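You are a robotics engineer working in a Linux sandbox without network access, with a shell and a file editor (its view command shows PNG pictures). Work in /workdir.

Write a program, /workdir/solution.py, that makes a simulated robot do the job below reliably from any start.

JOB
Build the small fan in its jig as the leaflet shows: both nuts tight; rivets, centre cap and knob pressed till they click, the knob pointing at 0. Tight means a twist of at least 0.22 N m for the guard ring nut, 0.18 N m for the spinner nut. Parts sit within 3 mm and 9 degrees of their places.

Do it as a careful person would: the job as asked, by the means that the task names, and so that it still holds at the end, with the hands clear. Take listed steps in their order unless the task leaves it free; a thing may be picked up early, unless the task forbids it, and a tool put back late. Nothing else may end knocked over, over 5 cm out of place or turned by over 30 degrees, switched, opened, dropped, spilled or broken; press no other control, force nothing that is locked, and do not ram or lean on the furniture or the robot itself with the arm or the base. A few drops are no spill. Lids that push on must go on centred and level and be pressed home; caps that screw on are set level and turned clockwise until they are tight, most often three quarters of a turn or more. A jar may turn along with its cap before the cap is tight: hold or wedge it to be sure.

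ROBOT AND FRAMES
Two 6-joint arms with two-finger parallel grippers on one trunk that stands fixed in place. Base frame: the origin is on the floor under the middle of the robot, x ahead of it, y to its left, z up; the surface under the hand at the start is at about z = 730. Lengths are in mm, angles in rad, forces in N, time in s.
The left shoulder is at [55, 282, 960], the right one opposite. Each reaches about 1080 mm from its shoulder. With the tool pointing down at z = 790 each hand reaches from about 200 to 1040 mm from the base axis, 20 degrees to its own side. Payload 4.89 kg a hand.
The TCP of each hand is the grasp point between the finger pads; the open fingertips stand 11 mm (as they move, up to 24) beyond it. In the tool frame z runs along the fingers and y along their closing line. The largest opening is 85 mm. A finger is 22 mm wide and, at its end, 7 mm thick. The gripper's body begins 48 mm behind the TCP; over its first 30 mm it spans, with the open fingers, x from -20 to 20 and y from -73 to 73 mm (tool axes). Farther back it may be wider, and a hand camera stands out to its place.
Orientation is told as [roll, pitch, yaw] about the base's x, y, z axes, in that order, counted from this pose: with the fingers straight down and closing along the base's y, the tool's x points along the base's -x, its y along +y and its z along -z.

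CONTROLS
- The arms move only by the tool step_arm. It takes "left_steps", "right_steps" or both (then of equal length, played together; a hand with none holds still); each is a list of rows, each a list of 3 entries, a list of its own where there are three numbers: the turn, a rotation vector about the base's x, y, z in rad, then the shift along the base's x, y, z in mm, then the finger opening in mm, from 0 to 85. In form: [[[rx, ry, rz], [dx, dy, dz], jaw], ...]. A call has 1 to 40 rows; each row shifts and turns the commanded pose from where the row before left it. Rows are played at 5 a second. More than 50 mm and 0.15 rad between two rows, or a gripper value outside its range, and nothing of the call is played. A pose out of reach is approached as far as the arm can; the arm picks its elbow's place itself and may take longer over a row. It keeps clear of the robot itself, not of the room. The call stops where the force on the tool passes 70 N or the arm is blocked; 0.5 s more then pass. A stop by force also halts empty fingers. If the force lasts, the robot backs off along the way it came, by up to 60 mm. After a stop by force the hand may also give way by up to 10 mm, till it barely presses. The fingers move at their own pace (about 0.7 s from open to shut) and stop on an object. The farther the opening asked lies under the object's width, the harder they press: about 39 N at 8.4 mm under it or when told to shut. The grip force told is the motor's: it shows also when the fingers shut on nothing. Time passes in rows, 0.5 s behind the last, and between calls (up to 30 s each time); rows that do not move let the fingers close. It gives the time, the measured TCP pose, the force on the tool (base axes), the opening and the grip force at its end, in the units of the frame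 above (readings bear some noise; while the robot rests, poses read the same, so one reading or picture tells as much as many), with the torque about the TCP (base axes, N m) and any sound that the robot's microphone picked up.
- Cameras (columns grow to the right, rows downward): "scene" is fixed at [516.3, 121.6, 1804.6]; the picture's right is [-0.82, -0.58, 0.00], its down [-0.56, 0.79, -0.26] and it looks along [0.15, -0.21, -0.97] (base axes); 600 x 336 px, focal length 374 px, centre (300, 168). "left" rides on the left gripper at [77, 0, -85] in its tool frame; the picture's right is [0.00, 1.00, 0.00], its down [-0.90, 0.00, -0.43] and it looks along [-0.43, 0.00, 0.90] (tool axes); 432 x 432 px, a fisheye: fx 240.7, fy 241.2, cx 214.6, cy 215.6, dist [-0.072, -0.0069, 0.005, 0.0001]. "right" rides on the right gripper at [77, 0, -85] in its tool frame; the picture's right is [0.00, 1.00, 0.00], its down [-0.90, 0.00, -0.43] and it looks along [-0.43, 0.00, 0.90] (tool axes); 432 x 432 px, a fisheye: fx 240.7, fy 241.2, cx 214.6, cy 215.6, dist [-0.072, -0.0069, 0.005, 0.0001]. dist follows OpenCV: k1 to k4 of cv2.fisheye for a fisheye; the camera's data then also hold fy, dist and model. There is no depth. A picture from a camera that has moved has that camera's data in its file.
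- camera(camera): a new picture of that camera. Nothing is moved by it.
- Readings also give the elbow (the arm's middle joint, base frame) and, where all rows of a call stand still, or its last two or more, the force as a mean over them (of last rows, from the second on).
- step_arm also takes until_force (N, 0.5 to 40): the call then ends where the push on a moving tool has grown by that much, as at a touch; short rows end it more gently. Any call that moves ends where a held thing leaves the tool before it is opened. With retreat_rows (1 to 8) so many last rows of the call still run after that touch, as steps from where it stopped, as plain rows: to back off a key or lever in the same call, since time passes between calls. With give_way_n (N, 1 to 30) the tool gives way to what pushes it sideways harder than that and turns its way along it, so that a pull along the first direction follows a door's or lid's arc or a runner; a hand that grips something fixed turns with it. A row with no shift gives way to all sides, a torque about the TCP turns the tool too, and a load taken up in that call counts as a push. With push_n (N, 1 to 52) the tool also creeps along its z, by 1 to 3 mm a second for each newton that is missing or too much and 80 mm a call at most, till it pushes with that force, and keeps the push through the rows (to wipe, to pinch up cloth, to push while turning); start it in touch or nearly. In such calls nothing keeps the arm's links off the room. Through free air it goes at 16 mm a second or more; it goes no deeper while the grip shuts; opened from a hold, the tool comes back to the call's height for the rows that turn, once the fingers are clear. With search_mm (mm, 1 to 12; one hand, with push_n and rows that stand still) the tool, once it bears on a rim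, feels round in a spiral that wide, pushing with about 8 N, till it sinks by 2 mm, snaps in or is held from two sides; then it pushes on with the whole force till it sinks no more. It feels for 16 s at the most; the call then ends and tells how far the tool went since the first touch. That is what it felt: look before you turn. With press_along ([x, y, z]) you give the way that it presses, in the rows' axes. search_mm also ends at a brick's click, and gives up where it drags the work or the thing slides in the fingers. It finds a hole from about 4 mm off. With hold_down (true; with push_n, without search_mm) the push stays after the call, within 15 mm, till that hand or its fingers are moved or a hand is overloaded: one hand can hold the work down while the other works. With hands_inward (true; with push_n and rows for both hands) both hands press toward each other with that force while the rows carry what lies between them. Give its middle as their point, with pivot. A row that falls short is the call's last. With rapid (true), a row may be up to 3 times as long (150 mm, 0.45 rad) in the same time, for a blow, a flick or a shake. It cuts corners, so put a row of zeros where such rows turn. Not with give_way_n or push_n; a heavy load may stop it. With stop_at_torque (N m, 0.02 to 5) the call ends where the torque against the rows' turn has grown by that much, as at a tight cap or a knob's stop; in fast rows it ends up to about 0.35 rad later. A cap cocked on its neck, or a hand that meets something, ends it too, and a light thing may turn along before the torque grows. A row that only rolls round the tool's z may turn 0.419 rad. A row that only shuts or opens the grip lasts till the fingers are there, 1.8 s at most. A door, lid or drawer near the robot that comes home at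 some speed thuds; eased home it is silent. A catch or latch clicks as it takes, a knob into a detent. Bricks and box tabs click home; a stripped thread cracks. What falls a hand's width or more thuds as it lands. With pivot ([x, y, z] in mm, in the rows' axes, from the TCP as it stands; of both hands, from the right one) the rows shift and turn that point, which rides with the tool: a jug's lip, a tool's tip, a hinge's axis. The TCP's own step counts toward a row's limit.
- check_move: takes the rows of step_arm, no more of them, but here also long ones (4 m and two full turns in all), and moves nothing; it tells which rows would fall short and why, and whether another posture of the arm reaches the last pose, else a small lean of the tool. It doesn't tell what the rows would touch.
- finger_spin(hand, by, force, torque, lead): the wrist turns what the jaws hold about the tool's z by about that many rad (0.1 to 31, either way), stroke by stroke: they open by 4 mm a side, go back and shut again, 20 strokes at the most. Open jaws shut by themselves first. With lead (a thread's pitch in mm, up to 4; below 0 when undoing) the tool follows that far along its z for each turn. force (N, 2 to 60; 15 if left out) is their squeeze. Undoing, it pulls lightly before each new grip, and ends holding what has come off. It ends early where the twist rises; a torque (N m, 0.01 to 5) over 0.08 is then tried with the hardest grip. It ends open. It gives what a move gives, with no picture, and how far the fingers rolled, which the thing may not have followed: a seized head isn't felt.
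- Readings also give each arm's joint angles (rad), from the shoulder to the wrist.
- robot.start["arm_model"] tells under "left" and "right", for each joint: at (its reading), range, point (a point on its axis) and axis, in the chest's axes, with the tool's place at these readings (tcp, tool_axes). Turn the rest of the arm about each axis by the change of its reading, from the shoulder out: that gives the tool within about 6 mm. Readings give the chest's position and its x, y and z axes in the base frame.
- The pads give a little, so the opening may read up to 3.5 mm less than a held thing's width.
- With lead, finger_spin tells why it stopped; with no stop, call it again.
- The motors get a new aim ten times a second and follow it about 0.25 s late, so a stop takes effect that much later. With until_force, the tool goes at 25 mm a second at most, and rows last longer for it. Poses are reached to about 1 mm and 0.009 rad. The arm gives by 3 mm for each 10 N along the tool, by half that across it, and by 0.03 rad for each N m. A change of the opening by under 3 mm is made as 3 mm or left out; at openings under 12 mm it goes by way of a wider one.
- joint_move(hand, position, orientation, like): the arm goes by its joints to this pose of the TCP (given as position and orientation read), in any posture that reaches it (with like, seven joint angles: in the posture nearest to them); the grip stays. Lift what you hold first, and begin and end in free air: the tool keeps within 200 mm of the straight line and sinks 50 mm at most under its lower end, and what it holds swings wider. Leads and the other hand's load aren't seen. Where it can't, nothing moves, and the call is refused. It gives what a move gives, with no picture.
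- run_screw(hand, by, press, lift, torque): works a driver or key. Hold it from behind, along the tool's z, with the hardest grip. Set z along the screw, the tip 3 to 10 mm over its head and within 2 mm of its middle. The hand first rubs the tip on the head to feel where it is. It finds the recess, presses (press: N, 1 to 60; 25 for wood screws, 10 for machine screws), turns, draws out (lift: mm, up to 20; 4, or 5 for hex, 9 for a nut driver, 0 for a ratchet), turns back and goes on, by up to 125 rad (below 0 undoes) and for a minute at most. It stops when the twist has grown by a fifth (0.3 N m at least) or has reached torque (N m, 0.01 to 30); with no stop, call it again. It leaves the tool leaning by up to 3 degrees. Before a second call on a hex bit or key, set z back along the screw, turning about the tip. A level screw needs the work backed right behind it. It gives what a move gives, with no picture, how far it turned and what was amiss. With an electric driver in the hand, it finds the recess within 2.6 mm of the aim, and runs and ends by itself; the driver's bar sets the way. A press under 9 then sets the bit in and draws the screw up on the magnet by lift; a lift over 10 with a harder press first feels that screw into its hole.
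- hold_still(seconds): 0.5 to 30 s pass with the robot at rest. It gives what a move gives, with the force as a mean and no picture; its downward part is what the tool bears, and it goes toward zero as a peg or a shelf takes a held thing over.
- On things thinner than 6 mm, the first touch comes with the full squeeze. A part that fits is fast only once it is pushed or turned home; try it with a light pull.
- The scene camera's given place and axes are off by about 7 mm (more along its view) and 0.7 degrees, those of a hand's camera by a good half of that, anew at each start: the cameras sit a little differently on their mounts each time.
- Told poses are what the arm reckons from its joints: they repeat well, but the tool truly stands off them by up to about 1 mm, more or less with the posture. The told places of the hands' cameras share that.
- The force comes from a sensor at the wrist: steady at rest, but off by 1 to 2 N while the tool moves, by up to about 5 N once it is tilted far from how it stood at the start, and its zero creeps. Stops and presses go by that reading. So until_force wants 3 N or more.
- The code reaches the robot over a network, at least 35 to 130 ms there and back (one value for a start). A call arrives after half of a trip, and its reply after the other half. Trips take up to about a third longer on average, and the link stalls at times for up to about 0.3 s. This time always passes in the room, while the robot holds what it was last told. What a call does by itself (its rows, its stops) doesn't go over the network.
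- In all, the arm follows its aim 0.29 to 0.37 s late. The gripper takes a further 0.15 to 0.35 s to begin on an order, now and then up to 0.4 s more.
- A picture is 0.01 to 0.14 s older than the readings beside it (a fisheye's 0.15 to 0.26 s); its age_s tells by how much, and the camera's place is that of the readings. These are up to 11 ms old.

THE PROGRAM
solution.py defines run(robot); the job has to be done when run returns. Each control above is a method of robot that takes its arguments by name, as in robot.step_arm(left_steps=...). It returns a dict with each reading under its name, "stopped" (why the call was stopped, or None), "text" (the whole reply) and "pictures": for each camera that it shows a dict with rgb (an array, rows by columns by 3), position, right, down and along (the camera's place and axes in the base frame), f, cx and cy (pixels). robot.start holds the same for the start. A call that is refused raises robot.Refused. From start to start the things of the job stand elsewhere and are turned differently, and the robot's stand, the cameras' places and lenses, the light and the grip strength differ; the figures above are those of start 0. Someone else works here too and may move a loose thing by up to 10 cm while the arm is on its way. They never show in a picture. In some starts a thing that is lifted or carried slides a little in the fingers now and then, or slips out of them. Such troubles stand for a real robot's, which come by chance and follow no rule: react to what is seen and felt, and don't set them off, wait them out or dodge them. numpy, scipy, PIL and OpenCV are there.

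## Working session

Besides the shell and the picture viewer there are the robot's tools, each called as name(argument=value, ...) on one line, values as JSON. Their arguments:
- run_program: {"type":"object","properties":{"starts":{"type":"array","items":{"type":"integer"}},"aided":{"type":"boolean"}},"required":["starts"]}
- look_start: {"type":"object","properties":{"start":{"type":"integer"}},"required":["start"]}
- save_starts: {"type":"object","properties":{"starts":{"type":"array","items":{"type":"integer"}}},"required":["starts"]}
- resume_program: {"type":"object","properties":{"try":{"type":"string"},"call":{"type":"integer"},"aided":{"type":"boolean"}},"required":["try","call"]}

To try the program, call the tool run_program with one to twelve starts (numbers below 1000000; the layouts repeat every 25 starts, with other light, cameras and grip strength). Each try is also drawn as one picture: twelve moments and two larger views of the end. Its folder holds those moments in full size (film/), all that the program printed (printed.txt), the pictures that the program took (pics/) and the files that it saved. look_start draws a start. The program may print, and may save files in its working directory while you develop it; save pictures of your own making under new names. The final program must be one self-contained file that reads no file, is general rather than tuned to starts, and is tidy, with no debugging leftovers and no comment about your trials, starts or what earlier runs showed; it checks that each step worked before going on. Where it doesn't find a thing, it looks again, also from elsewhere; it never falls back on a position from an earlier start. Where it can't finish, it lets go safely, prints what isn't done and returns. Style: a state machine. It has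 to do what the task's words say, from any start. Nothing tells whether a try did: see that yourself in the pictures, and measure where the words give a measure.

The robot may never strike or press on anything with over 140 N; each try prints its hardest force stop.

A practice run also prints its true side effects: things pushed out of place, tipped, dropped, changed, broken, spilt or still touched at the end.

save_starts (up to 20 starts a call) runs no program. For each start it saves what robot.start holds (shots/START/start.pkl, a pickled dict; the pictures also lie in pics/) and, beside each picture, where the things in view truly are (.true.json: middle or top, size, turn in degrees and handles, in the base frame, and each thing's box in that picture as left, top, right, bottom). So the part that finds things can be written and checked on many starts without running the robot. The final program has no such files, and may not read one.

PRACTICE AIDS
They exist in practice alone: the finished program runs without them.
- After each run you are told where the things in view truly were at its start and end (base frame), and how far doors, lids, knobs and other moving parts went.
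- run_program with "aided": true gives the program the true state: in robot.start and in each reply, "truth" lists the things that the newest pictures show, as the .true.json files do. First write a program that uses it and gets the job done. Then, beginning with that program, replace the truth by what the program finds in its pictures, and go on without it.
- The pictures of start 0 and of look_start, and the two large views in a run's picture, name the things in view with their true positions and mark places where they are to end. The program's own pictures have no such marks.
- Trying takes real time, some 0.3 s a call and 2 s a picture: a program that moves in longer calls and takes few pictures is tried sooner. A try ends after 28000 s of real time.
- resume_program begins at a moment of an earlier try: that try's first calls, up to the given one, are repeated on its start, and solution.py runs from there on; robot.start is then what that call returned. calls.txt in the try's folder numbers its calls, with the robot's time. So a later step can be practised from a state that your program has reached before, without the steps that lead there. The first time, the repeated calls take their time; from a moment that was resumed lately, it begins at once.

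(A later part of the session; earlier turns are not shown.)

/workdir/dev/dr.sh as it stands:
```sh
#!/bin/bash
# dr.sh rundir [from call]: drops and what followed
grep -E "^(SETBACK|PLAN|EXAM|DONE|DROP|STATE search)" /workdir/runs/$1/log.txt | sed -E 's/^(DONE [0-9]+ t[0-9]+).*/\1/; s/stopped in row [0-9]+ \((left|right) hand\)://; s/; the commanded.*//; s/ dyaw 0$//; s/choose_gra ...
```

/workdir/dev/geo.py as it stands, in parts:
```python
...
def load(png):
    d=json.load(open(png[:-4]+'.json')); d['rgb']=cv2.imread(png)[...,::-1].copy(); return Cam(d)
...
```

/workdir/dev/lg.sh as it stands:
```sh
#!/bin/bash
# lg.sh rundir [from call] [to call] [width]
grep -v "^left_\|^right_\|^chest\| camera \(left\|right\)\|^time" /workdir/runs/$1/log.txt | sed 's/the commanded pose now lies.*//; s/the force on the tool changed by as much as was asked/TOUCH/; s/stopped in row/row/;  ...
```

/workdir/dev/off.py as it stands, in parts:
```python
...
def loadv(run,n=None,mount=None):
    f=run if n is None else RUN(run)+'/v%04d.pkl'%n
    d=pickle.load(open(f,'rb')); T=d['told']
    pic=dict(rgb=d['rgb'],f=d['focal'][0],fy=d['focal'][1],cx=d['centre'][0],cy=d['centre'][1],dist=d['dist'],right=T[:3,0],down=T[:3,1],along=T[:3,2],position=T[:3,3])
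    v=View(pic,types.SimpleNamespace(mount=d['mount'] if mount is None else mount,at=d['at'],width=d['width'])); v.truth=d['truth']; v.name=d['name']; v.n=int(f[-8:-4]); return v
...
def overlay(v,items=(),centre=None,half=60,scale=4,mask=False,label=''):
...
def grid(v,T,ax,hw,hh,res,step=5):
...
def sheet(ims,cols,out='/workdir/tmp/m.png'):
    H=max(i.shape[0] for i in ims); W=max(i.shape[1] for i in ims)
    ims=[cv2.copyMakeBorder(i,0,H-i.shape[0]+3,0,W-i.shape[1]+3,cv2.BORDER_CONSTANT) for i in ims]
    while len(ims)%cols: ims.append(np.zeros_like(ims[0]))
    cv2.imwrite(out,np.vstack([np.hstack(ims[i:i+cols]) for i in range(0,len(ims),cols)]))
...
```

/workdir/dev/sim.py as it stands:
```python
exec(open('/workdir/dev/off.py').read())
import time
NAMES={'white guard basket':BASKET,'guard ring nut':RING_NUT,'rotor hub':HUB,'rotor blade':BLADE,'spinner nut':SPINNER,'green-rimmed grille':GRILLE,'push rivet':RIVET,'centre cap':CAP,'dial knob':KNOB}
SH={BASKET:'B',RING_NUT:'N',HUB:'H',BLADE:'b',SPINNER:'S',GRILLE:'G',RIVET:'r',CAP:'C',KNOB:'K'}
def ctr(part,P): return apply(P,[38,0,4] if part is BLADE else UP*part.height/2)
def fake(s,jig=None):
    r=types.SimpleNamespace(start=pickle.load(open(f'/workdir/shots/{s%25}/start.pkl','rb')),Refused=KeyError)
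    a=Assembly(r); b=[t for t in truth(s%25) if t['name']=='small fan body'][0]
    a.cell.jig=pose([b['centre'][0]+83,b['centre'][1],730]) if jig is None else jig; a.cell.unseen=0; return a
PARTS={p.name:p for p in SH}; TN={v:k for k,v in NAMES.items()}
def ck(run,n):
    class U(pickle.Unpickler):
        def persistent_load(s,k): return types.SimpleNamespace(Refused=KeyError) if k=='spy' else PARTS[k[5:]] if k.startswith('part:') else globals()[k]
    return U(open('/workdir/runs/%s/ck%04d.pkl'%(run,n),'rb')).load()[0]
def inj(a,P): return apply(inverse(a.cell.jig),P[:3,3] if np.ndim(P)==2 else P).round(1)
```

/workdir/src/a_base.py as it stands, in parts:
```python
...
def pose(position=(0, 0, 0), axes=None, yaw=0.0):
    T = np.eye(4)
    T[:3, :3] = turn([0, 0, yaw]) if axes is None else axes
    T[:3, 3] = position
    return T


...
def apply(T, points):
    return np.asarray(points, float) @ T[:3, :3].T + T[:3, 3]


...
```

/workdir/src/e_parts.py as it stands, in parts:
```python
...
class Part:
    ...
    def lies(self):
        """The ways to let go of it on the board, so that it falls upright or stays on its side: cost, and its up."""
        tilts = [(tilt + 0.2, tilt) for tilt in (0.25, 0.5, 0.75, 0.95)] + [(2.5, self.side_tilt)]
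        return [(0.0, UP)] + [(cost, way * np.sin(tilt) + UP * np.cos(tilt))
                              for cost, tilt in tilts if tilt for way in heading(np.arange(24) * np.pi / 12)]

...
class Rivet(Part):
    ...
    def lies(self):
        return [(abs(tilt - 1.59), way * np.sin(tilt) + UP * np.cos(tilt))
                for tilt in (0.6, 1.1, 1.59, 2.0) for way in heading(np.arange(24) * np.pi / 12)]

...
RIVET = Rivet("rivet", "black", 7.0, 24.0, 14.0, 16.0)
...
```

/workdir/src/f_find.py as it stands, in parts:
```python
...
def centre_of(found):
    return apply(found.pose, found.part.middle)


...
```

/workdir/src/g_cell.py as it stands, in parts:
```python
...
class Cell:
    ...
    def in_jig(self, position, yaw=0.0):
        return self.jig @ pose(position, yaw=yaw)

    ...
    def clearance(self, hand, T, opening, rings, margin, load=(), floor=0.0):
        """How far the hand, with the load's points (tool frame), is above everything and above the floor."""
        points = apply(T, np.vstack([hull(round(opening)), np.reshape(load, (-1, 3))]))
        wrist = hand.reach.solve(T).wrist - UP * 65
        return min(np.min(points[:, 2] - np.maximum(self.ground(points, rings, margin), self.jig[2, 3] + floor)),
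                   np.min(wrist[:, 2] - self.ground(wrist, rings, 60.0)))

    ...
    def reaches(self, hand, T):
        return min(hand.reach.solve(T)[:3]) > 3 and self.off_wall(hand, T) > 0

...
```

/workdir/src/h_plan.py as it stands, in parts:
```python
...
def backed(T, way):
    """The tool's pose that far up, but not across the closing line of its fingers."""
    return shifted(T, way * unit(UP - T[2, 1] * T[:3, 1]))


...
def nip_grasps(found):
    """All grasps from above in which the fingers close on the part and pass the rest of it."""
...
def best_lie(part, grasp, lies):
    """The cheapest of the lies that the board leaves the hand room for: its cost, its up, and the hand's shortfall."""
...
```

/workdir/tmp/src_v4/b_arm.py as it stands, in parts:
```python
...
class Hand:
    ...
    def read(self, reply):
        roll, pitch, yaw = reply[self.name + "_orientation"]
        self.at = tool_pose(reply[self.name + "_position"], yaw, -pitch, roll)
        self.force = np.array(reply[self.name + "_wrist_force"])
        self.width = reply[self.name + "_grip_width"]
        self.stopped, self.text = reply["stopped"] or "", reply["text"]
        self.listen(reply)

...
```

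```bash
cd /workdir && for r in 026_start205 026_start206 026_start209; do echo == $r; dev/dr.sh $r 140 | awk '/^DROP|^SETBACK/{p=1} p{print} /^DONE/{p=0}' | head -48; done
```

```text
== 026_start205
DROP spinner nut row 9 n 226 hand [-52,76,176] [([-87,128,19],0)]
STATE search n 229 t520
EXAM 0.86  n 240 spinner nut@[-87.1,127.9,19.6] t1 err[-0.5,0.3,0.3] truetilt 0
PLAN left cost 1.76 w 31 open 35 pick 18/-72 put 17/5 board tilt 0 [-92,173,9]
EXAM 0.76  n 262 spinner nut@[-92.1,172.9,19.4] t1 err[-0.5,0.3,0] truetilt 0
PLAN left cost 0.03 w 31 open 45 pick 1/-19 put 0/7 seat tilt 0 [-0,1,123]
DONE 6 t745
DROP centre cap row 4 n 502 hand [-131,284,116] [([-159,343,17],0)]
STATE search n 505 t1155
EXAM 0.72  n 516 centre cap@[-159,343.1,17] t1 err[-0.4,0.6,-0.4] truetilt 0
PLAN left cost 0.02 w 49 open 63 pick 1/-6 put 0/7 seat tilt 0 [1,0,160]
DONE 12 t1241
DROP knob row 7 n 558 hand [-178,136,97] [([-183,209,17],0)]
STATE search n 561 t1275
EXAM 0.66  n 572 knob@[-182.7,208.8,16.9] t1 err[-0.1,0.2,-0.4] truetilt 0 dyaw -2
PLAN left cost 0.05 w 30 open 44 pick 1/38 put 0/5 seat tilt 0 [-168,0,46]
DONE 13 t1339
== 026_start206
DROP guard ring nut row 9 n 74 hand [-19,10,169] [([-32,10,96],176)]
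STATE search n 77 t169
EXAM find 0.45 T n 88 guard ring nut@[-26.8,18.3,97] t0 err[5.4,8.7,0.8] truetilt 176
EXAM 0.51 T n 97 guard ring nut@[-31.9,9.1,95.1] t4 err[0.3,-0.6,-1] truetilt 176
PLAN left cost 0.23 w 42 open 56 pick 1/-5 put 4/7 board tilt 0 [-57,173,9]
EXAM 0.81  n 120 guard ring nut@[-57.2,173,16.4] t1 err[0.2,-0.6,0.3] truetilt 180
PLAN left cost 0.01 w 42 open 56 pick 1/-6 put 0/-5 seat tilt 0 [0,-0,87]
DONE 1 t422
DROP blade row 5 n 256 hand [-134,-137,121] [([-26,45,110],4),([-151,-164,13],13),([52,-1,109],7)]
STATE search n 259 t588
EXAM 0.82  n 270 blade@[-150.8,-163.9,12.7] t10 err[0.1,-0.3,-0.4] truetilt 13 dyaw -1
PLAN right cost 0.23 w 3 open 17 pick 10/-32 put 0/-136 seat tilt 0 [-7,-13,108]
DONE 5 t669
DROP rivet row 5 n 388 hand [-55,-235,139] [([-206,-311,16],91),([-79,-261,21],180),([-243,-373,7],91),([-150,-378,23],0)]
EXAM 0.94  n 396 rivet@[-149.1,-378,22.7] t1 err[0.5,-0.5,-0.4] truetilt 0
PLAN right cost 0.05 w 14 open 28 pick 1/3 put 0/-40 seat tilt 0 [88,-86,120]
DONE 8 t969
SETBACK pick 428 it is no longer where it was
EXAM 0.74  n 436 rivet@[-242.2,-374,6.6] t90 err[0.4,-1.3,-0.5] truetilt 91
PLAN right cost 0.43 w 6 open 20 pick 0/-114 put 45/-72 left hand tilt 45 [-100,-180,185]
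DONE 9 t1071
SETBACK pick 480 the fingers met something on the way down
EXAM 0.78  n 488 rivet@[-187,-286.7,16.1] t89 err[0.7,-0.1,0] truetilt 91
PLAN right cost 1.26 w 6 open 14 pick 0/50 put 44/-72 left hand tilt 45 [-100,-180,185]
SETBACK pick 493 the fingers met something on the way down
EXAM 0.81  n 501 rivet@[-187.1,-286.7,15.9] t90 err[0.7,-0.1,-0.2] truetilt 91
PLAN right cost 1.86 w 6 open 14 pick 0/50 put 45/-72 left hand tilt 45 [-100,-180,185]
SETBACK pick 506 the fingers met something on the way down
EXAM 0.75  n 514 rivet@[-187,-286.5,16] t90 err[0.7,0.1,-0.1] truetilt 91
PLAN right cost 2.46 w 6 open 14 pick 0/49 put 45/-72 left hand tilt 45 [-100,-180,185]
SETBACK pick 519 the fingers met something on the way down
EXAM 0.75  n 527 rivet@[-187,-286.6,15.9] t90 err[0.7,-0,-0.3] truetilt 91
PLAN right cost 3.06 w 6 open 14 pick 0/49 put 45/-72 left hand tilt 45 [-100,-180,185]
SETBACK pick 532 the fingers met something on the way down
EXAM 0.72  n 540 rivet@[-187.2,-286.5,16.1] t90 err[0.5,0,-0] truetilt 91
PLAN right cost 3.66 w 6 open 14 pick 0/49 put 45/-72 left hand tilt 45 [-100,-180,185]
SETBACK pick 545 the fingers met something on the way down
EXAM 0.81  n 553 rivet@[-186.9,-286.8,16] t90 err[0.8,-0.2,-0.1] truetilt 91
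PLAN right cost 4.26 w 6 open 14 pick 0/51 put 45/-72 left hand tilt 45 [-100,-180,185]
SETBACK pick 558 the fingers met something on the way down
EXAM 0.83  n 566 rivet@[-187,-286.7,16.2] t90 err[0.7,-0.1,0.1] truetilt 91
PLAN right cost 4.56 w 6 open 20 pick 0/49 put 45/-72 left hand tilt 45 [-100,-180,185]
SETBACK pick 571 the fingers met something on the way down
== 026_start209
SETBACK pick 41 it is no longer where it was
EXAM find 0.75  n 49 guard ring nut@[-84,119.9,16.8] t1 err[27.7,-91.6,1] truetilt 0
EXAM 0.66  n 53 basket@[6.3,338.1,34.2] t0 err[-0.6,0.4,0.3] truetilt 0 dyaw -1
PLAN left cost 0.03 w 3 open 17 pick 0/-18 put 0/13 seat tilt 0 [0,0,84]
DROP basket row 3 n 64 hand [14,356,132] [([7,319,34],0)]
STATE search n 67 t146
EXAM 0.66  n 78 basket@[6.7,318.9,34.3] t0 err[-0.2,0.2,0.4] truetilt 0 dyaw -0
PLAN left cost 0.03 w 3 open 17 pick 0/-16 put 0/13 seat tilt 0 [0,0,84]
DONE 0 t207
DROP guard ring nut row 9 n 111 hand [-21,39,169] [([-48,99,16],180)]
STATE search n 114 t238
EXAM 0.71  n 125 guard ring nut@[-47.5,98.8,16.2] t0 err[0.2,0.3,0.3] truetilt 180
PLAN left cost 2.37 w 42 open 56 pick 63/45 put 63/27 board tilt 0 [-57,173,9]
EXAM 0.79  n 150 guard ring nut@[-56.5,173.9,16.1] t0 err[0.3,0.4,0.3] truetilt 180
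PLAN left cost 0.01 w 42 open 56 pick 0/-8 put 0/5 seat tilt 0 [0,0,87]
DONE 1 t486
DROP hub row 7 n 218 hand [-91,74,173] [([-144,118,30],35)]
STATE search n 221 t518
EXAM 0.78 T n 232 hub@[-143.9,119,30.2] t35 err[-0.2,0.6,0.3] truetilt 35 dyaw 5
PLAN left cost 0.63 w 49 open 63 pick 27/-5 put 22/0 board tilt 0 [-189,132,9]
EXAM 0.77  n 254 hub@[-187.1,131.2,19.2] t3 err[-0.3,0.9,0.3] truetilt 3
PLAN left cost 0.04 w 49 open 63 pick 3/2 put 0/-25 seat tilt 0 [-1,0,105]
DONE 2 t620
SETBACK carry 469 the right hand was held up:  the held thing left the tool
STATE search n 472 t1068
EXAM 0.67  n 479 rivet@[-197.7,-307.8,15.9] t93 err[0.3,0.9,0] truetilt 91
PLAN right cost 0.97 w 23 open 37 pick 0/-69 put 2/-4 board tilt 91 [-116,-229,16]
EXAM 0.72  n 497 rivet@[-117,-241.4,15.5] t90 err[0.1,1.1,-0.4] truetilt 91
PLAN right cost 0.41 w 6 open 20 pick 0/83 put 45/-79 left hand tilt 45 [-100,-180,185]
PLAN left cost 0.52 w 14 open 28 pick 9/139 put 9/30 seat tilt 0 [85,84,120]
DONE 9 t1221
DROP rivet row 4 n 590 hand [-95,-102,243] [([86,85,132],0),([86,-86,132],0),([-144,-63,16],91),([-36,-157,21],180)]
EXAM 0.87  n 599 rivet@[-36.7,-157.7,21.6] t179 err[-0.4,-0.3,0.7] truetilt 180
PLAN right cost 0.41 w 14 open 28 pick 1/54 put 63/-23 board tilt 117 [-60,-167,26]
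EXAM 0.80  n 617 rivet@[-70.6,-158.7,21.3] t179 err[-4.3,3.7,5.4] truetilt 91
PLAN right cost 0.40 w 14 open 28 pick 1/41 put 63/-23 board tilt 117 [-60,-167,26]
SETBACK pick 623 the fingers are 17.8 mm apart,not on the part
EXAM 0.78  n 631 rivet@[-146,-66.9,21.2] t174 err[-1.5,-4.3,5.3] truetilt 91
PLAN right cost 2.57 w 14 open 18 pick 63/-66 put 2/-7 board tilt 115 [-127,-201,25]
SETBACK lay_down 639 the right hand was held up:  the held thing left the tool
STATE search n 642 t1434
EXAM 0.86  n 649 rivet@[-121.3,-73.9,20.8] t179 err[3.2,-2.4,4.9] truetilt 91
PLAN right cost 1.51 w 14 open 22 pick 50/2 put 15/-6 board tilt 115 [-105,-201,25]
SETBACK pick 652 it is no longer where it was
EXAM 0.91  n 660 rivet@[-121.4,-73.8,20.8] t179 err[3,-2.3,4.9] truetilt 91
PLAN right cost 1.56 w 14 open 22 pick 50/-6 put 16/7 board tilt 115 [-105,-198,25]
SETBACK pick 666 the fingers are 18.1 mm apart,not on the part
EXAM 0.84  n 674 rivet@[-121,-73.9,20.8] t179 err[3.4,-2.3,4.9] truetilt 91
```

```bash
cd /workdir && for r in 026_start210 026_start212 026_start213; do echo == $r; dev/dr.sh $r 140 | awk '/^DROP|^SETBACK/{p=1} p{print} /^DONE/{p=0}' | head -22; done
```

```text
== 026_start210
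DROP basket row 6 n 49 hand [-4,194,191] [([2,172,34],0)]
STATE search n 52 t116
EXAM 0.74  n 63 basket@[2.4,172.4,34] t0 err[-0,-0,-0.2] truetilt 0 dyaw -0
PLAN left cost 0.05 w 3 open 17 pick 0/22 put 0/23 seat tilt 0 [0,0,84]
DONE 0 t176
DROP guard ring nut row 6 n 96 hand [-76,44,173] [([-118,68,16],0)]
STATE search n 99 t206
EXAM 0.82  n 110 guard ring nut@[-117.9,68.2,16.3] t0 err[0.5,-0.1,0.1] truetilt 0
SETBACK choose_grasp 110 no grasp fits
EXAM 0.79  n 121 guard ring nut@[-118,68.4,16.3] t0 err[0.4,0.1,0.1] truetilt 0
SETBACK choose_grasp 121 no grasp fits
EXAM 0.79  n 132 guard ring nut@[-117.8,67.9,16.6] t0 err[0.5,-0.3,0.3] truetilt 0
SETBACK choose_grasp 132 no grasp fits
EXAM 0.82  n 143 guard ring nut@[-117.9,68.3,16.3] t0 err[0.5,0.1,0] truetilt 0
SETBACK choose_grasp 143 no grasp fits
EXAM 0.81  n 154 guard ring nut@[-118,68.3,16.1] t0 err[0.4,0,-0.1] truetilt 0
SETBACK choose_grasp 154 no grasp fits
EXAM 0.79  n 165 guard ring nut@[-117.8,68.2,16.2] t0 err[0.6,-0,-0] truetilt 0
SETBACK choose_grasp 165 no grasp fits
EXAM 0.83  n 176 guard ring nut@[-117.9,67.9,16.3] t0 err[0.4,-0.3,0.1] truetilt 0
SETBACK choose_grasp 176 no grasp fits
EXAM 0.79  n 187 guard ring nut@[-118,68.3,16.2] t1 err[0.4,0.1,-0] truetilt 0
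== 026_start212
DROP basket row 3 n 49 hand [1,356,133] [([2,335,34],0)]
STATE search n 52 t115
EXAM 0.64  n 63 basket@[2.1,336,35] t0 err[0.2,0.5,1.1] truetilt 0
PLAN left cost 0.03 w 3 open 17 pick 0/-8 put 0/18 seat tilt 0 [0,-0,84]
DONE 0 t177
DROP guard ring nut row 9 n 96 hand [-19,12,169] [([-33,14,96],176)]
STATE search n 99 t207
EXAM find 0.45 T n 110 guard ring nut@[-25.7,19.4,95.9] t0 err[7.1,5.8,0.1] truetilt 176
EXAM find 0.44 T n 119 guard ring nut@[1.7,-226.2,44.4] t0 err[35,-239.7,-51.4] truetilt 176
STATE search n 119 t250
EXAM find 0.45 T n 129 guard ring nut@[33.7,-190.1,40.5] t0 err[66.9,-203.5,-55.3] truetilt 176
STATE search n 129 t272
STATE search n 132 t284
STATE search n 134 t288
STATE search n 137 t299
STATE search n 139 t303
EXAM find 0.45 T n 150 guard ring nut@[160.1,187.6,15] t0 err[192.4,174.5,-80.8] truetilt 176
STATE search n 150 t329
STATE search n 153 t340
STATE search n 156 t350
STATE search n 159 t358
STATE search n 162 t367
== 026_start213
DROP blade row 6 n 172 hand [-100,-157,168] [([-174,-106,22],0),([-26,45,110],6),([-121,-194,13],13)]
STATE search n 175 t397
EXAM 0.79  n 186 blade@[-121.4,-193,13.6] t10 err[-0.5,0.8,0.7] truetilt 13 dyaw -2
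PLAN right cost 0.19 w 3 open 17 pick 11/-10 put 5/-19 seat tilt 0 [14,0,108]
SETBACK insert 198 the fingers are 0.0 mm apart,not on the part
EXAM 0.89  n 210 blade@[51.3,1.4,115.9] t3 err[8.4,20,3.1] truetilt 35 dyaw -9
PLAN left cost 0.49 w 3 open 11 pick 7/22 put 5/20 seat tilt 0 [14,1,108]
SETBACK pick 216 the fingers are 0.0 mm apart,not on the part
EXAM 0.66 T n 228 blade@[37.9,-25.3,93.9] t24 err[-0.1,0.4,0.1] truetilt 26 dyaw -2
SETBACK choose_grasp 228 no grasp fits
SETBACK examine 232 there is no room for the right hand
SETBACK examine 235 there is no room for the right hand
SETBACK examine 238 there is no room for the right hand
SETBACK examine 242 there is no room for the right hand
SETBACK examine 245 there is no room for the right hand
```

```bash
cd /workdir && dev/lg.sh 026_start213 186 233 230 | grep -v "^   off aim\|^STATE" | cut -c1-230 | head -60
```

```text
#187 t433 R  1r d[0.0, 0.0, 0.0] j17 -> 711.4,-196,790.5 o -0.002,-0.298,1.564 F -1,-0.9,0.4 T 0.15,-0.19,-0.02 w 17.1/0 
#188 t438 R  21r d[-31.6, 5.2, 7.0] j17 -> 680.6,-191.6,797.1 o -0.173,-0.058,0.041 F -1.3,0.5,-0.1 T -0.04,-0.17,0.05 w 17.1/0 
FIT pick [189] share 0.71 [0.06, -0.24, 0.04, -0.0, -0.0, 0.03]
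FIT pick [189] share 0.73 [0.05, -0.25, 0.03, -0.0, -0.0, 0.03]
#190 t439 R  3r d[-0.4, -1.2, -9.7] j17 -> 679.9,-192.1,787.6 o -0.175,-0.065,0.066 F -1.6,0.9,-0.4 T -0.11,-0.21,0.04 w 17.1/0 
#191 t441 R  8r d[0.0, -2.5, -13.8] j17 {'until_force': 5.0}-> 679.8,-195.3,774.1 o -0.173,-0.063,0.066 F -1.1,0.7,0.5 T -0.08,-0.12,0.04 w 17.1/0 
#192 t443 R  1r d[0.0, 0.0, 0.0] j0 -> 679.2,-194.6,775.7 o -0.173,-0.059,0.066 F -3.1,1.4,3.9 T -0.03,0,0.01 w 3.1/35 
#193 t445 R  8r d[0.0, 0.0, 32.0] j0 -> 680.1,-195,806.1 o -0.173,-0.065,0.067 F -1.5,1.1,-1.2 T -0.14,-0.21,0.03 w 3.1/36 
#194 t450 R  18r d[173.7, 187.9, 89.3] j0 -> 853.5,-6.8,895.2 o 0.003,-0.077,0.002 F -1,-0.4,0.2 T 0.07,-0.14,0.02 w 2.8/35 
FIT in_hand [195] share 0.79 [-1.33, 0.38, -0.15, -0.0, -0.0, 0.0]
FIT follow_fan [195] share 0.46 [-0.41, 0.38, -0.42, -0.0, -0.0, -0.0]
FIT follow_fan [195] share 0.47 [0.01, 0.04, -0.1, -0.0, -0.0, 0.0]
FIT follow_seat [195] share 0.90 [0.21, -0.07, 0.17, -0.0, -0.01, 0.0]
HELD blade@[51.0, 1.1, 134.5] t0 err[-1.9, 1.7, 0.7] truetilt 6 dyaw 0 vs plan [1.29, 0.39, 0.34, 0.0, -0.0, -0.0]
#196 t451 R  3r d[0.8, 0.0, -4.3] j0 -> 854.3,-7.1,890.9 o 0.003,-0.087,0.002 F -0.8,0.1,0.3 T 0,-0.12,0.02 w 2.8/35 
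#197 t453 R  14r d[0.0, 0.0, -20.0] j0 {'until_force': 4.0}-> 855,-7,886.9 o 0.003,-0.085,0.002 F -0.7,0.3,0.6 T 0,-0.2,0.01 w 2.8/35 row 6: TOUCH; 
#198 t466 R  7r d[0.0, 0.0, 0.0] j0 {'push_n': 6.0, 'press_along': [0, 0, -1], 'search_mm': 2.0}-> 850.9,1.8,882.2 o 0.007,-0.092,-0.013 F -0.3,-0.3,1.7 T 0.09,-0.22,0.02 w 0/31 the right tool went since the first touch: [-3.4, 8.
SETBACK insert 198 the fingers are 0.0 mm apart, not on the part
#199 t468 R  4r d[0.0, 0.0, 0.0] j0 -> 851,1.7,882.2 o 0.007,-0.092,-0.013 F -0.9,0,0.7 T 0.07,-0.22,0.01 w 0/31 
#200 t469 R  1r d[0.0, 0.0, 0.0] j0 -> 851,1.7,882.2 o 0.007,-0.092,-0.013 F -0.9,-0.1,0.5 T 0.09,-0.21,0.01 w 0/31 
#201 t471 R  7r d[0.0, 0.0, 26.0] j0 -> 851.3,1.9,908.4 o 0.007,-0.092,-0.013 F -1.5,0.3,-0.5 T -0.02,-0.21,0 w 0/30 
#202 t476 R  22r d[-330.9, -339.1, 151.8] j0 -> 520.1,-337.2,1059.8 o 0.004,-0.003,-0.002 F -0.3,0.5,0 T -0.03,-0.04,0.01 w 0/31 
#203 t483 L  32r d[349.4, -535.2, -173.6] j85 -> 818.8,77.9,886.2 o -0.004,0.302,0 F -0.5,0.5,0.7 T -0.07,-0.1,0 w 85.2/0 
#205 t485 L  9r d[-27.8, -59.6, -0.0] j85 -> 791.8,17.7,885.9 o -0.004,0.302,0 F -0.7,-0.3,0.6 T 0.06,-0.12,-0.03 w 85.2/0 
FIT examine [204, 206] share 0.89 [-0.63, -0.03, 1.96, 0.04, -0.03, 0.02]
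FIT examine [204, 206] share 0.89 [-0.65, 0.02, 1.99, 0.05, -0.03, 0.02]
#207 t490 L  13r d[49.0, -44.5, 24.1] j85 -> 840.6,-26.3,910.3 o 0.003,0,-0.939 F -0.6,-0.1,0.2 T 0.02,-0.11,-0.03 w 85.2/0 
#209 t493 L  13r d[9.4, 13.0, 0.0] j85 -> 849.5,-13.6,910.5 o 0.002,-0.002,0.056 F -0.9,-0.8,-0.1 T 0.11,-0.14,-0.02 w 85.2/0 
EXAM choose_grasp 0.89  n 210 blade@[51.3, 1.4, 115.9] t3 err[8.4, 20.0, 3.1] truetilt 35 dyaw -9
PLAN left cost 0.49 w 3 open 11 pick 7/22 put 5/20 seat tilt 0 [14.0, 1.0, 108.0]
#211 t510 L  1r d[0.0, 0.0, 0.0] j11 -> 849.6,-13.6,910.5 o 0.002,-0.002,0.056 F -0.7,-0.4,-0.3 T 0.06,-0.13,-0.03 w 10.8/0 
#212 t513 L  9r d[1.4, 5.0, -11.0] j11 -> 851.1,-8.3,899.2 o 0.038,-0.119,0.019 F -1,-0.4,0.8 T 0.06,-0.16,-0.03 w 10.8/0 
FIT pick [213] share 0.63 [0.0, -0.6, -0.04, -0.0, -0.0, 0.0]
FIT pick [213] share 0.63 [0.0, -0.59, -0.04, -0.0, -0.0, 0.0]
#214 t514 L  3r d[0.1, -0.2, -9.9] j11 -> 851.2,-8.3,889.5 o 0.038,-0.119,0.019 F -1,0.1,0.7 T -0.01,-0.13,-0.04 w 10.8/0 
#215 t516 L  8r d[0.0, 0.4, -14.1] j11 {'until_force': 5.0}-> 851.2,-8.3,876.4 o 0.038,-0.12,0.019 F -0.5,-0.5,3.4 T 0.07,-0.02,-0.01 w 10.8/0 
#216 t518 L  1r d[0.0, 0.0, 0.0] j0 -> 851.2,-7.8,875.4 o 0.037,-0.129,0.019 F -1.1,-0.7,0 T 0.1,-0.19,-0.02 w 0/33 
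SETBACK pick 216 the fingers are 0.0 mm apart, not on the part
#217 t519 L  4r d[0.0, 0.0, 0.0] j0 -> 851.3,-7.8,875.5 o 0.037,-0.129,0.019 F -0.9,-0.7,-0.2 T 0.1,-0.15,-0.01 w 0/32 
#218 t520 L  1r d[0.0, 0.0, 0.0] j0 -> 851.3,-7.8,875.5 o 0.037,-0.129,0.019 F -1.1,-0.5,-0.2 T 0.06,-0.17,-0.02 w 0/33 
#219 t522 L  7r d[0.0, 0.0, 26.0] j0 -> 851.3,-7.9,901.1 o 0.037,-0.129,0.019 F -0.8,-0.9,-0.5 T 0.12,-0.15,-0.04 w 0/32 
#220 t525 L  10r d[-60.7, 26.9, -11.3] j0 -> 790.4,18.5,890.6 o 0.002,0.297,0.005 F -0.6,0.2,0.1 T -0.02,-0.08,-0.01 w 0/33 
#221 t526 L  1r d[0.0, 0.0, 0.0] j85 -> 790.4,18.7,889.9 o 0.002,0.297,-0.002 F -0.5,0.2,0.4 T -0.01,-0.09,-0.03 w 85.2/0 
#223 t529 L  9r d[28.0, 59.5, -0.2] j85 -> 818.4,78.4,889.9 o 0.002,0.297,-0.002 F 0.2,0.2,0.8 T -0.02,-0.01,-0.02 w 85.2/0 
FIT examine [222, 224] share 0.84 [0.35, 0.45, -0.35, 0.01, -0.01, -0.0]
FIT examine [222, 224] share 0.84 [0.33, 0.45, -0.33, 0.01, -0.01, -0.0]
#225 t533 L  9r d[34.8, -104.9, -3.5] j85 -> 853.3,-26.9,886.6 o 0.002,-0.3,-0.135 F -0.5,-1.2,-0.2 T 0.14,-0.11,0.03 w 85.2/0 
#227 t537 L  16r d[-6.7, -24.4, 11.7] j85 -> 846.3,-50.9,898 o -0.003,-0.298,0.869 F -0.7,-0.2,0.3 T 0,-0.11,-0.04 w 85.2/0 
EXAM choose_grasp 0.66 T n 228 blade@[37.9, -25.3, 93.9] t24 err[-0.1, 0.4, 0.1] truetilt 26 dyaw -2
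SETBACK choose_grasp 228 no grasp fits
#229 t554 L  4r d[0.0, 0.0, 0.0] j85 -> 846.3,-50.9,898 o -0.003,-0.298,0.869 F -0.6,-0.6,0.2 T 0.06,-0.11,-0.02 w 85.2/0 
#230 t555 L  1r d[0.0, 0.0, 0.0] j85 -> 846.3,-50.9,898 o -0.003,-0.298,0.869 F -0.7,-0.7,0.2 T 0.08,-0.11,-0.02 w 85.2/0 
#231 t558 L  7r d[-5.1, 3.1, 26.0] j85 -> 841.4,-48,923.9 o -0.003,-0.298,0.869 F -0.3,-0.4,-0.7 T 0.07,-0.09,-0.04 w 85.2/0 
#232 t565 L  33r d[-371.4, 660.7, 135.9] j85 -> 469.7,612.5,1059.8 o 0.002,-0.001,0.002 F -0.4,-1.1,0 T 0.15,-0.09,-0.03 w 85.2/0 
SETBACK examine 232 there is no room for the right hand
#233 t566 L  4r d[0.0, 0.0, 0.0] j85 -> 469.7,612.3,1059.8 o 0.004,-0.001,0.002 F -0.3,-0.8,0 T 0.11,-0.06,-0.04 w 85.2/0 
```

```bash
cd /workdir && cat > tmp/show.py <<'E'
"""show.py run half n1 n2 ... [@x,y,z in jig]: raw views around a place"""
exec(open('/workdir/dev/sim.py').read())
d='/workdir/runs/'+sys.argv[1]; half=int(sys.argv[2]); ns=[int(x) for x in sys.argv[3:] if x[0]!='@']; at=[x for x in sys.argv[3:] if x[0]=='@']
cks=[int(f[-8:-4]) for f in glob.glob(d+'/ck*.pkl')]; a=ck(sys.argv[1],min(cks))
c=apply(a.cell.jig,[float(x) for x in at[0][1:].split(',')]) if at else None
sheet([overlay(loadv(d,n),[],c,half,150/half if at else 0.8) for n in ns],min(len(ns),5 if at else 4))
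E
python3 tmp/show.py 026_start213 110 195 204 206 208 210 213 222 224 226 228 @40,0,110; python3 - <<'E'
import pickle
for n in (195,204,206,208,210,213,222):
    d=pickle.load(open('/workdir/runs/026_start213/v%04d.pkl'%n,'rb')) if 0 else None
E
grep -n "^#198" runs/026_start213/log.txt | cut -c200-700
```

```text
nt since the first touch: [-3.4, 8.9, -4.7] | stopped in row 7 (right hand): the held thing left the tool; the commanded pose is now the measured one
```

View /workdir/tmp/m.png

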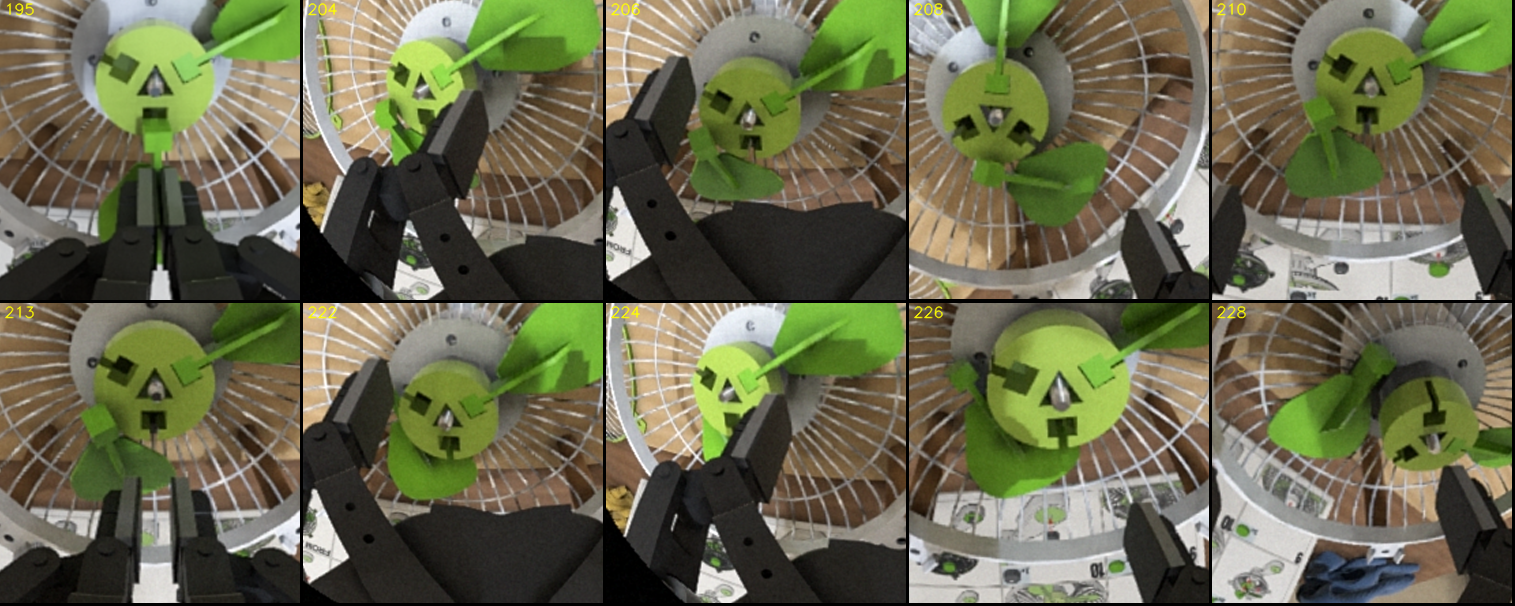

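```bash
cd /workdir && grep -h "search_mm': 2.0" runs/02[2356]*/log.txt | sed -E 's/.*(w [0-9.]+\/[0-9]+).*touch: (\[[^]]*\])(.{0,70}).*/\1 \2\3/' ; echo; grep -h "^HELD blade" runs/02[2356]*/log.txt | sed -E 's/.* err(\[[^]]*\]) truetilt ([0-9]+) dyaw (\S+) vs plan (\[[^]]*\])/\1 t\2 y\3 \4/; s/, /,/g' | awk '{print $2}' | sort | uniq -c | tr '\n' ' '; echo; grep -h "^HELD blade" runs/02[2356]*/log.txt | sed -E 's/.* t([0-9]+) err(\[[^]]*\]) truetilt ([0-9]+) dyaw (\S+) vs plan (\[[^]]*\])/b\1 \2 t\3 y\4 \5/; s/, /,/g' | grep -v " t[012] "; echo; grep -h "held thing left" runs/02[2356]*/log.txt | grep "^SETBACK" | awk '{print $2}' | sort | uniq -c; grep -c "^PLAN" runs/02[2356]*/log.txt | awk -F: '{s+=$2} END{print s" plans"}'
```

```text
w 2.8/34 [0.1, -0.7, -13.8] | stopped in row 7 (left hand): it sank and bears again, or is held f
w 2.8/34 [-1.4, 1.6, -13.7] | stopped in row 7 (right hand): it sank and bears again, or is held 
w 2.8/40 [1.3, 2.1, -6.9] | stopped in row 7 (right hand): it sank and bears again, or is held 
w 2.9/33 [-2.3, -0.8, -15.1] | stopped in row 7 (right hand): it sank and bears again, or is held 
w 2.8/33 [0.0, 1.1, -14.2] | stopped in row 7 (right hand): it sank and bears again, or is held 
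w 2.6/38 [0.1, 0.9, -13.7] | stopped in row 7 (right hand): it sank and bears again, or is held 
w 2.6/38 [0.6, 0.0, -13.8] | stopped in row 7 (right hand): it sank and bears again, or is held 
w 2.8/32 [-1.0, -1.0, -13.8] | stopped in row 7 (right hand): it sank and bears again, or is held 
w 2.8/42 [-0.9, 1.8, -13.9] | stopped in row 7 (right hand): it sank and bears again, or is held 
w 2.8/41 [0.6, 0.7, -13.8] | stopped in row 7 (left hand): it sank and bears again, or is held f
w 3.3/40 [0.1, 0.6, -1.2]
w 2.6/46 [-1.6, -1.6, -14.3] | stopped in row 7 (right hand): it sank and bears again, or is held 
w 2.8/39 [-0.1, -1.7, -13.8] | stopped in row 7 (right hand): it sank and bears again, or is held 
w 2.9/36 [-0.9, 2.0, -13.4] | stopped in row 7 (right hand): it sank and bears again, or is held 
w 3/47 [-1.1, -1.2, -14.4] | stopped in row 7 (right hand): it sank and bears again, or is held 
w 0/31 [-3.4, 8.9, -4.7] | stopped in row 7 (right hand): the held thing left the tool; the co

      3 t0      23 t1       1 t10      20 t2       6 t3       3 t4       1 t6 
b0 [1.6,2.0,1.0] t4 y0 [-0.04,0.56,-0.16,0.0,-0.0,0.0]
b0 [2.5,2.3,-0.8] t3 y-0 [0.08,0.39,-0.28,-0.0,-0.0,0.0]
b0 [-0.5,-2.4,1.8] t10 y1 [1.51,-0.59,0.55,0.01,-0.0,-0.0]
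b0 [-0.3,1.6,0.2] t4 y0 [-0.38,0.51,0.32,0.0,0.0,0.0]
b0 [1.1,0.5,-0.0] t3 y1 [2.35,-0.5,-0.19,0.0,-0.0,-0.0]
b0 [-0.1,-0.6,1.6] t3 y-0 [1.93,-0.44,-0.21,-0.0,0.0,-0.0]
b0 [0.9,-0.4,1.2] t3 y-1 [0.9,0.7,-0.6,-0.0,0.0,0.01]
b0 [-1.4,-0.7,0.5] t3 y-0 [1.14,0.06,-0.2,0.01,-0.0,-0.0]
b1 [0.0,-0.9,2.7] t4 y-0 [-0.64,-0.46,-0.66,0.0,0.01,-0.0]
b0 [0.5,0.1,-0.5] t3 y0 [-0.43,-0.55,0.13,0.0,0.0,-0.0]
b0 [-1.9,1.7,0.7] t6 y0 [1.29,0.39,0.34,0.0,-0.0,-0.0]

      5 carry
      2 lay_down
      2 pick
      1 recover
329 plans
```

```bash
cd /workdir && for f in runs/02[2356]*/log.txt; do awk -v f=$(echo $f | cut -c6-17) '/^EXAM/{for(i=1;i<=NF;i++) if($i ~ /@/){split($i,a,"@"); part=a[1]}} /^STATE/{st=$2} /^DROP/{inj=1} /^#.*held thing left/{ if(st!="carry" || 1){ match($0,/row [0-9]+/); l=l " " part ":" st ":" substr($0,RSTART+4,RLENGTH-4) } } /^DROP/{sub(/ [^ ]*$/," (inj)",l)} END{print f, l}' $f; done
```

```text
022_start100 
022_start101 
022_start102 
022_start103  rivet:recover:3
022_start107  blade:carry:9
022_start114 
023_start100  blade:carry:9
023_start101 
023_start102 
023_start103 
023_start104 
023_start108 
023_start111  blade:pick:8
023_start114  basket:carry:4 blade:pick:8
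023_start115  blade:lay_down:9
023_start118 
023_start121 
023_start123  basket:carry:7
025_start130 
025_start131 
025_start134 
025_start135 
026_start205 
026_start206 
026_start209  (inj) rivet:lay_down:11
026_start210 
026_start212 
026_start213  blade:insert:7
```

```bash
cd /workdir && cat > tmp/d1.py <<'E'
exec(open('/workdir/dev/sim.py').read())
a=ck('026_start213',228); cell=a.cell; f=a.found; print(inj(a,f.pose),[(SH[x.part],inj(a,centre_of(x)).tolist(),round(x.trust,2),x.tumbled) for x in cell.loose])
rings=cell.rings(without=f); G=list(nip_grasps(f)); print(len(G))
res=[]
for g in G:
    T=f.pose@g.tool
    for h in (cell.left,cell.right):
        ok=cell.reaches(h,T) and cell.reaches(h,backed(T,24))
        res.append((round(min(cell.clearance(h,backed(T,w),g.width+4,rings,0.7) for w in (0,10)),1),ok,h.name,g.width,round(g.cost,2),round(np.degrees(np.arccos(-T[2,2]))),round(best_lie(f.part,g,f.part.lies())[0],2)))
for r in sorted(res,reverse=True)[:12]: print(r)
print([r for r in sorted(res,reverse=True) if r[1]][:4])
E
python3 tmp/d1.py; dev/lg.sh 026_start213 229 240 150 | grep -v "^   off"
```

```text
[  3.1 -40.5  89.8] [('r', [-149.8, -334.3, 28.0], np.float64(1.0), False), ('r', [-194.8, -334.8, 28.0], np.float64(1.0), False), ('r', [-150.0, -377.2, 27.9], np.float64(0.97), False), ('r', [-193.4, -432.9, 7.0], np.float64(0.95), False), ('S', [-213.7, 259.6, 19.5], np.float64(0.9), False), ('b', [-159.7, -105.6, 22.0], np.float64(0.86), False), ('C', [-147.5, 408.6, 17.0], np.float64(0.8), False), ('G', [14.9, -322.0, 31.8], np.float64(0.78), False), ('K', [-235.1, 324.6, 14.0], np.float64(0.67), False), ('r', [-35.4, -404.4, 16.1], np.float64(0.54), False), ('b', [51.8, -19.6, 94.8], 0.1, True)]
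216
(np.float64(-16.4), np.True_, 'right', 59.0, np.float64(0.87), 7, np.float64(0.45))
(np.float64(-16.4), np.True_, 'left', 59.0, np.float64(0.87), 7, np.float64(0.45))
(np.float64(-16.4), np.True_, 'left', 59.0, np.float64(0.87), 7, np.float64(0.45))
(np.float64(-16.4), np.False_, 'right', 59.0, np.float64(0.87), 7, np.float64(0.45))
(np.float64(-17.2), np.False_, 'right', 59.0, np.float64(0.87), 15, np.float64(0.45))
(np.float64(-17.2), np.False_, 'right', 59.0, np.float64(0.87), 15, np.float64(0.45))
(np.float64(-17.2), np.False_, 'left', 59.0, np.float64(0.87), 15, np.float64(0.45))
(np.float64(-17.2), np.False_, 'left', 59.0, np.float64(0.87), 15, np.float64(0.45))
(np.float64(-17.9), np.False_, 'right', 59.0, np.float64(0.9), 26, np.float64(0.48))
(np.float64(-17.9), np.False_, 'right', 59.0, np.float64(0.9), 26, np.float64(0.48))
(np.float64(-17.9), np.False_, 'left', 59.0, np.float64(0.9), 26, np.float64(0.48))
(np.float64(-17.9), np.False_, 'left', 59.0, np.float64(0.9), 26, np.float64(0.48))
[(np.float64(-16.4), np.True_, 'right', 59.0, np.float64(0.87), 7, np.float64(0.45)), (np.float64(-16.4), np.True_, 'left', 59.0, np.float64(0.87), 7, np.float64(0.45)), (np.float64(-16.4), np.True_, 'left', 59.0, np.float64(0.87), 7, np.float64(0.45)), (np.float64(-18.1), np.True_, 'right', 2.8, np.float64(0.5), 24, np.float64(0.0))]
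#229 t554 L  4r d[0.0, 0.0, 0.0] j85 -> 846.3,-50.9,898 o -0.003,-0.298,0.869 F -0.6,-0.6,0.2 T 0.06,-0.11,-0.02 w 85.2/0 
#230 t555 L  1r d[0.0, 0.0, 0.0] j85 -> 846.3,-50.9,898 o -0.003,-0.298,0.869 F -0.7,-0.7,0.2 T 0.08,-0.11,-0.02 w 85.2/0 
#231 t558 L  7r d[-5.1, 3.1, 26.0] j85 -> 841.4,-48,923.9 o -0.003,-0.298,0.869 F -0.3,-0.4,-0.7 T 0.07,-0.09,-0.04 w 85.2/0 
STATE find n 231 t558
STATE examine n 231 t558
#232 t565 L  33r d[-371.4, 660.7, 135.9] j85 -> 469.7,612.5,1059.8 o 0.002,-0.001,0.002 F -0.4,-1.1,0 T 0.15,-0.09,-0.03 w 85.2/0 
SETBACK examine 232 there is no room for the right hand
STATE recover n 232 t565
#233 t566 L  4r d[0.0, 0.0, 0.0] j85 -> 469.7,612.3,1059.8 o 0.004,-0.001,0.002 F -0.3,-0.8,0 T 0.11,-0.06,-0.04 w 85.2/0 
#234 t567 L  1r d[0.0, 0.0, 0.0] j85 -> 469.7,612.3,1059.8 o 0.004,-0.001,0.002 F -0.4,-1,0.1 T 0.15,-0.09,-0.03 w 85.2/0 
#235 t569 L  7r d[0.0, 0.0, 26.0] j85 -> 470.6,612.1,1085.5 o 0.004,-0.001,0.002 F -0.1,0.4,-0.7 T -0.05,-0.03,-0.03 w 85.2/0 
STATE find n 235 t569
STATE examine n 235 t569
SETBACK examine 235 there is no room for the right hand
STATE recover n 235 t569
#236 t571 L  4r d[0.0, 0.0, 0.0] j85 -> 470.6,612.1,1085.5 o 0.004,-0.001,0.002 F 0.1,0.2,-0.6 T -0.03,0,-0.03 w 85.2/0 
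#237 t572 L  1r d[0.0, 0.0, 0.0] j85 -> 470.6,612.1,1085.5 o 0.004,-0.001,0.002 F 0.2,0.1,-0.7 T -0.03,0.01,-0.03 w 85.2/0 
#238 t574 L  7r d[0.0, 0.0, 26.0] j85 -> 470.2,612.1,1111.4 o 0.004,-0.001,0.002 F -0.4,-0.4,-0.8 T 0.05,-0.06,-0.04 w 85.2/0 
STATE find n 238 t574
STATE examine n 238 t574
SETBACK examine 238 there is no room for the right hand
STATE recover n 238 t574
#239 t575 L  4r d[0.0, 0.0, 0.0] j85 -> 470.2,612.1,1111.4 o 0.004,-0.001,0.002 F -0.3,-0.7,-0.8 T 0.1,-0.07,-0.03 w 85.2/0 
#240 t576 L  1r d[0.0, 0.0, 0.0] j85 -> 470.2,612.1,1111.4 o 0.004,-0.001,0.002 F -0.2,-0.7,-1 T 0.09,-0.04,-0.04 w 85.2/0 
```

```bash
cd /workdir && dev/lg.sh 026_start206 476 481 200 | grep -v "^   off"; ls runs/026_start209/v06[1-7]* | sed 's/.*v0//; s/.pkl//' | tr '\n' ' '; cat > tmp/d2.py <<'E'
exec(open('/workdir/dev/sim.py').read())
ims=[]
def add(run,ns,at,half,n):
    d='/workdir/runs/'+run; a=ck(run,n); c=apply(a.cell.jig,at)
    for k in ns: ims.append(overlay(loadv(d,k),[(RIVET.outline,a.found.pose)] if a.found.part is RIVET else [],c,half,150/half))
add('026_start206',[486,488,491],[-187,-287,16],90,488)
add('026_start209',[615,617],[-68,-160,16],50,617)
add('026_start209',[658,660],[-123,-72,16],50,660)
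add('026_start212',[106,108,110],[-33,14,96],100,110)
sheet(ims,5)
E
ls runs/026_start212/v01[01]* | sed 's/.*v0//; s/.pkl//' | tr '\n' ' '; ls runs/026_start206/v04[89]* | sed 's/.*v0//; s/.pkl//' | tr '\n' ' '; python3 tmp/d2.py
```

```text
#476 t1089 R  1r d[0.0, 0.0, 0.0] j14 -> 606.8,-308.2,783.2 o 0.003,0.304,-0.002 F -0.2,-0.5,0.2 T 0.08,-0.04,-0.04 w 13.6/0 
#477 t1093 R  15r d[-16.9, -28.6, 6.2] j14 -> 590.3,-336.7,789.4 o 0,0.002,0.747 F -0.2,0.1,0.2 T 0,-0.02,-0.02 w 13.6/0 
FIT pick [478] share 0.67 [-0.31, 0.29, -0.06, -0.0, 0.0, 0.01]
FIT pick [478] share 0.71 [-0.2, 0.16, -0.07, -0.0, 0.0, 0.0]
#479 t1094 R  4r d[-0.4, 0.3, -10.0] j14 -> 589.6,-336.3,779.3 o 0,0.002,0.747 F -0.2,-0.3,0.2 T 0.07,-0.03,-0.02 w 13.6/0 
#480 t1096 R  7r d[0.0, 0.0, -14.0] j14 {'until_force': 5.0}-> 589.8,-336.4,772.1 o 0,0.002,0.747 F -0.2,0,0.4 T 0.04,-0.01,-0.01 w 13.6/0 row 6: TOUCH; 
SETBACK pick 480 the fingers met something on the way down
STATE recover n 480 t1096
#481 t1098 R  4r d[0.0, 0.0, 0.0] j14 -> 589.9,-336.4,772.1 o 0,0.002,0.747 F -0.2,-0.1,0.1 T 0.03,-0.02,0 w 13.6/0 
615 617 620 629 631 634 645 647 649 652 658 660 663 672 674 677 102 104 106 108 110 113 115 117 119 486 488 491 499 
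```

View /workdir/tmp/m.png

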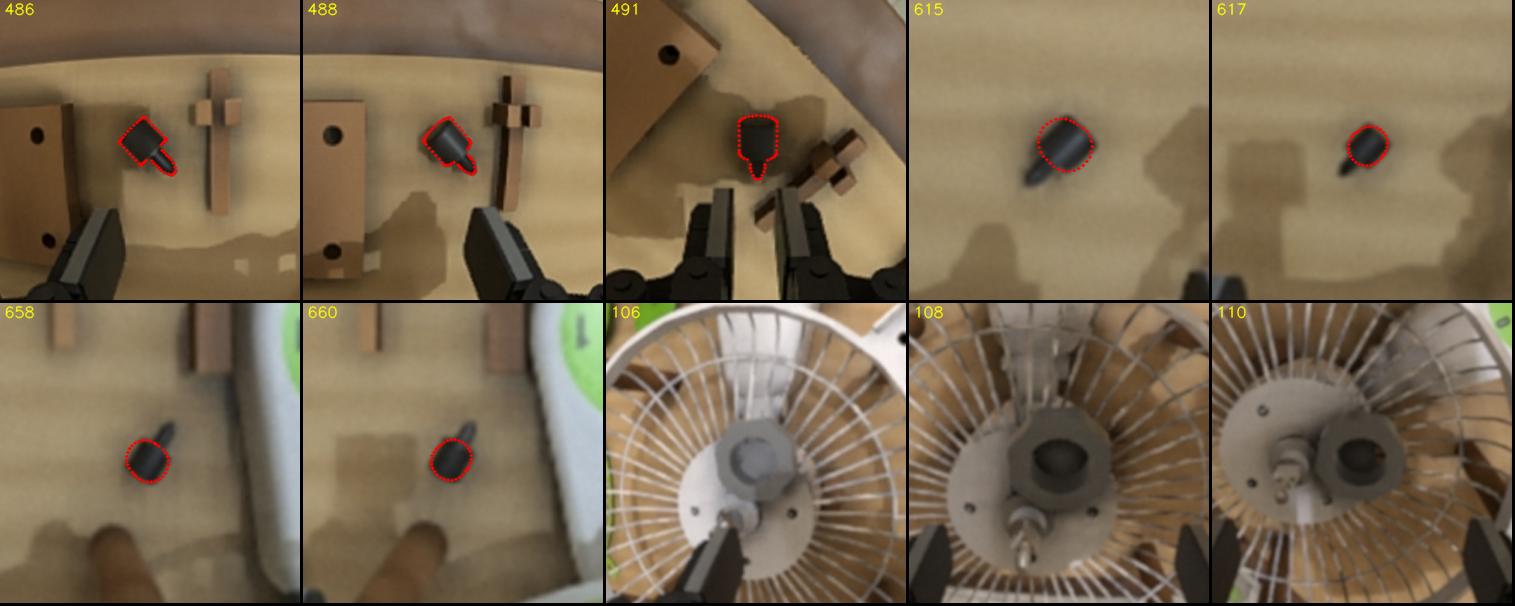

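```bash
cd /workdir && cat > tmp/d3.py <<'E'
exec(open('/workdir/dev/sim.py').read())
a=ck('026_start206',488); d='/workdir/runs/026_start206'
ims=[grid(loadv(d,k),a.cell.in_jig([-195,-261.5,17.5]),'z',22,36,0.15,5) for k in (486,488)]
ims+=[grid(loadv(d,k),a.cell.in_jig([-195,-261.5,z]),'z',22,36,0.15,5) for k,z in ((486,27),(488,27))]
sheet(ims,4)
E
python3 tmp/d3.py; cat > tmp/more_cases.py <<'E'
R='/workdir/runs/026_start'
cases+=[(R+'212','guard ring nut',176,0,[104,106,108,110]),(R+'206','guard ring nut',176,0,[82,84,86,88]),(R+'206','guard ring nut',176,0,[91,93,95,97]),(R+'213','blade',35,0,[204,206,208,210]),(R+'213','blade',26,0,[222,224,226,228]),(R+'213','blade',13,0,[180,182,184,186]),(R+'206','blade',13,0,[264,266,268,270])]
E
ls runs/026_start206/v00[89]* runs/026_start206/v02[67]* runs/026_start213/v01[78]*| sed 's/.*v0//; s/.pkl//' | tr '\n' ' '
```

```text
080 082 084 086 088 091 093 095 097 262 264 266 268 270 273 279 178 180 182 184 186 189 
```

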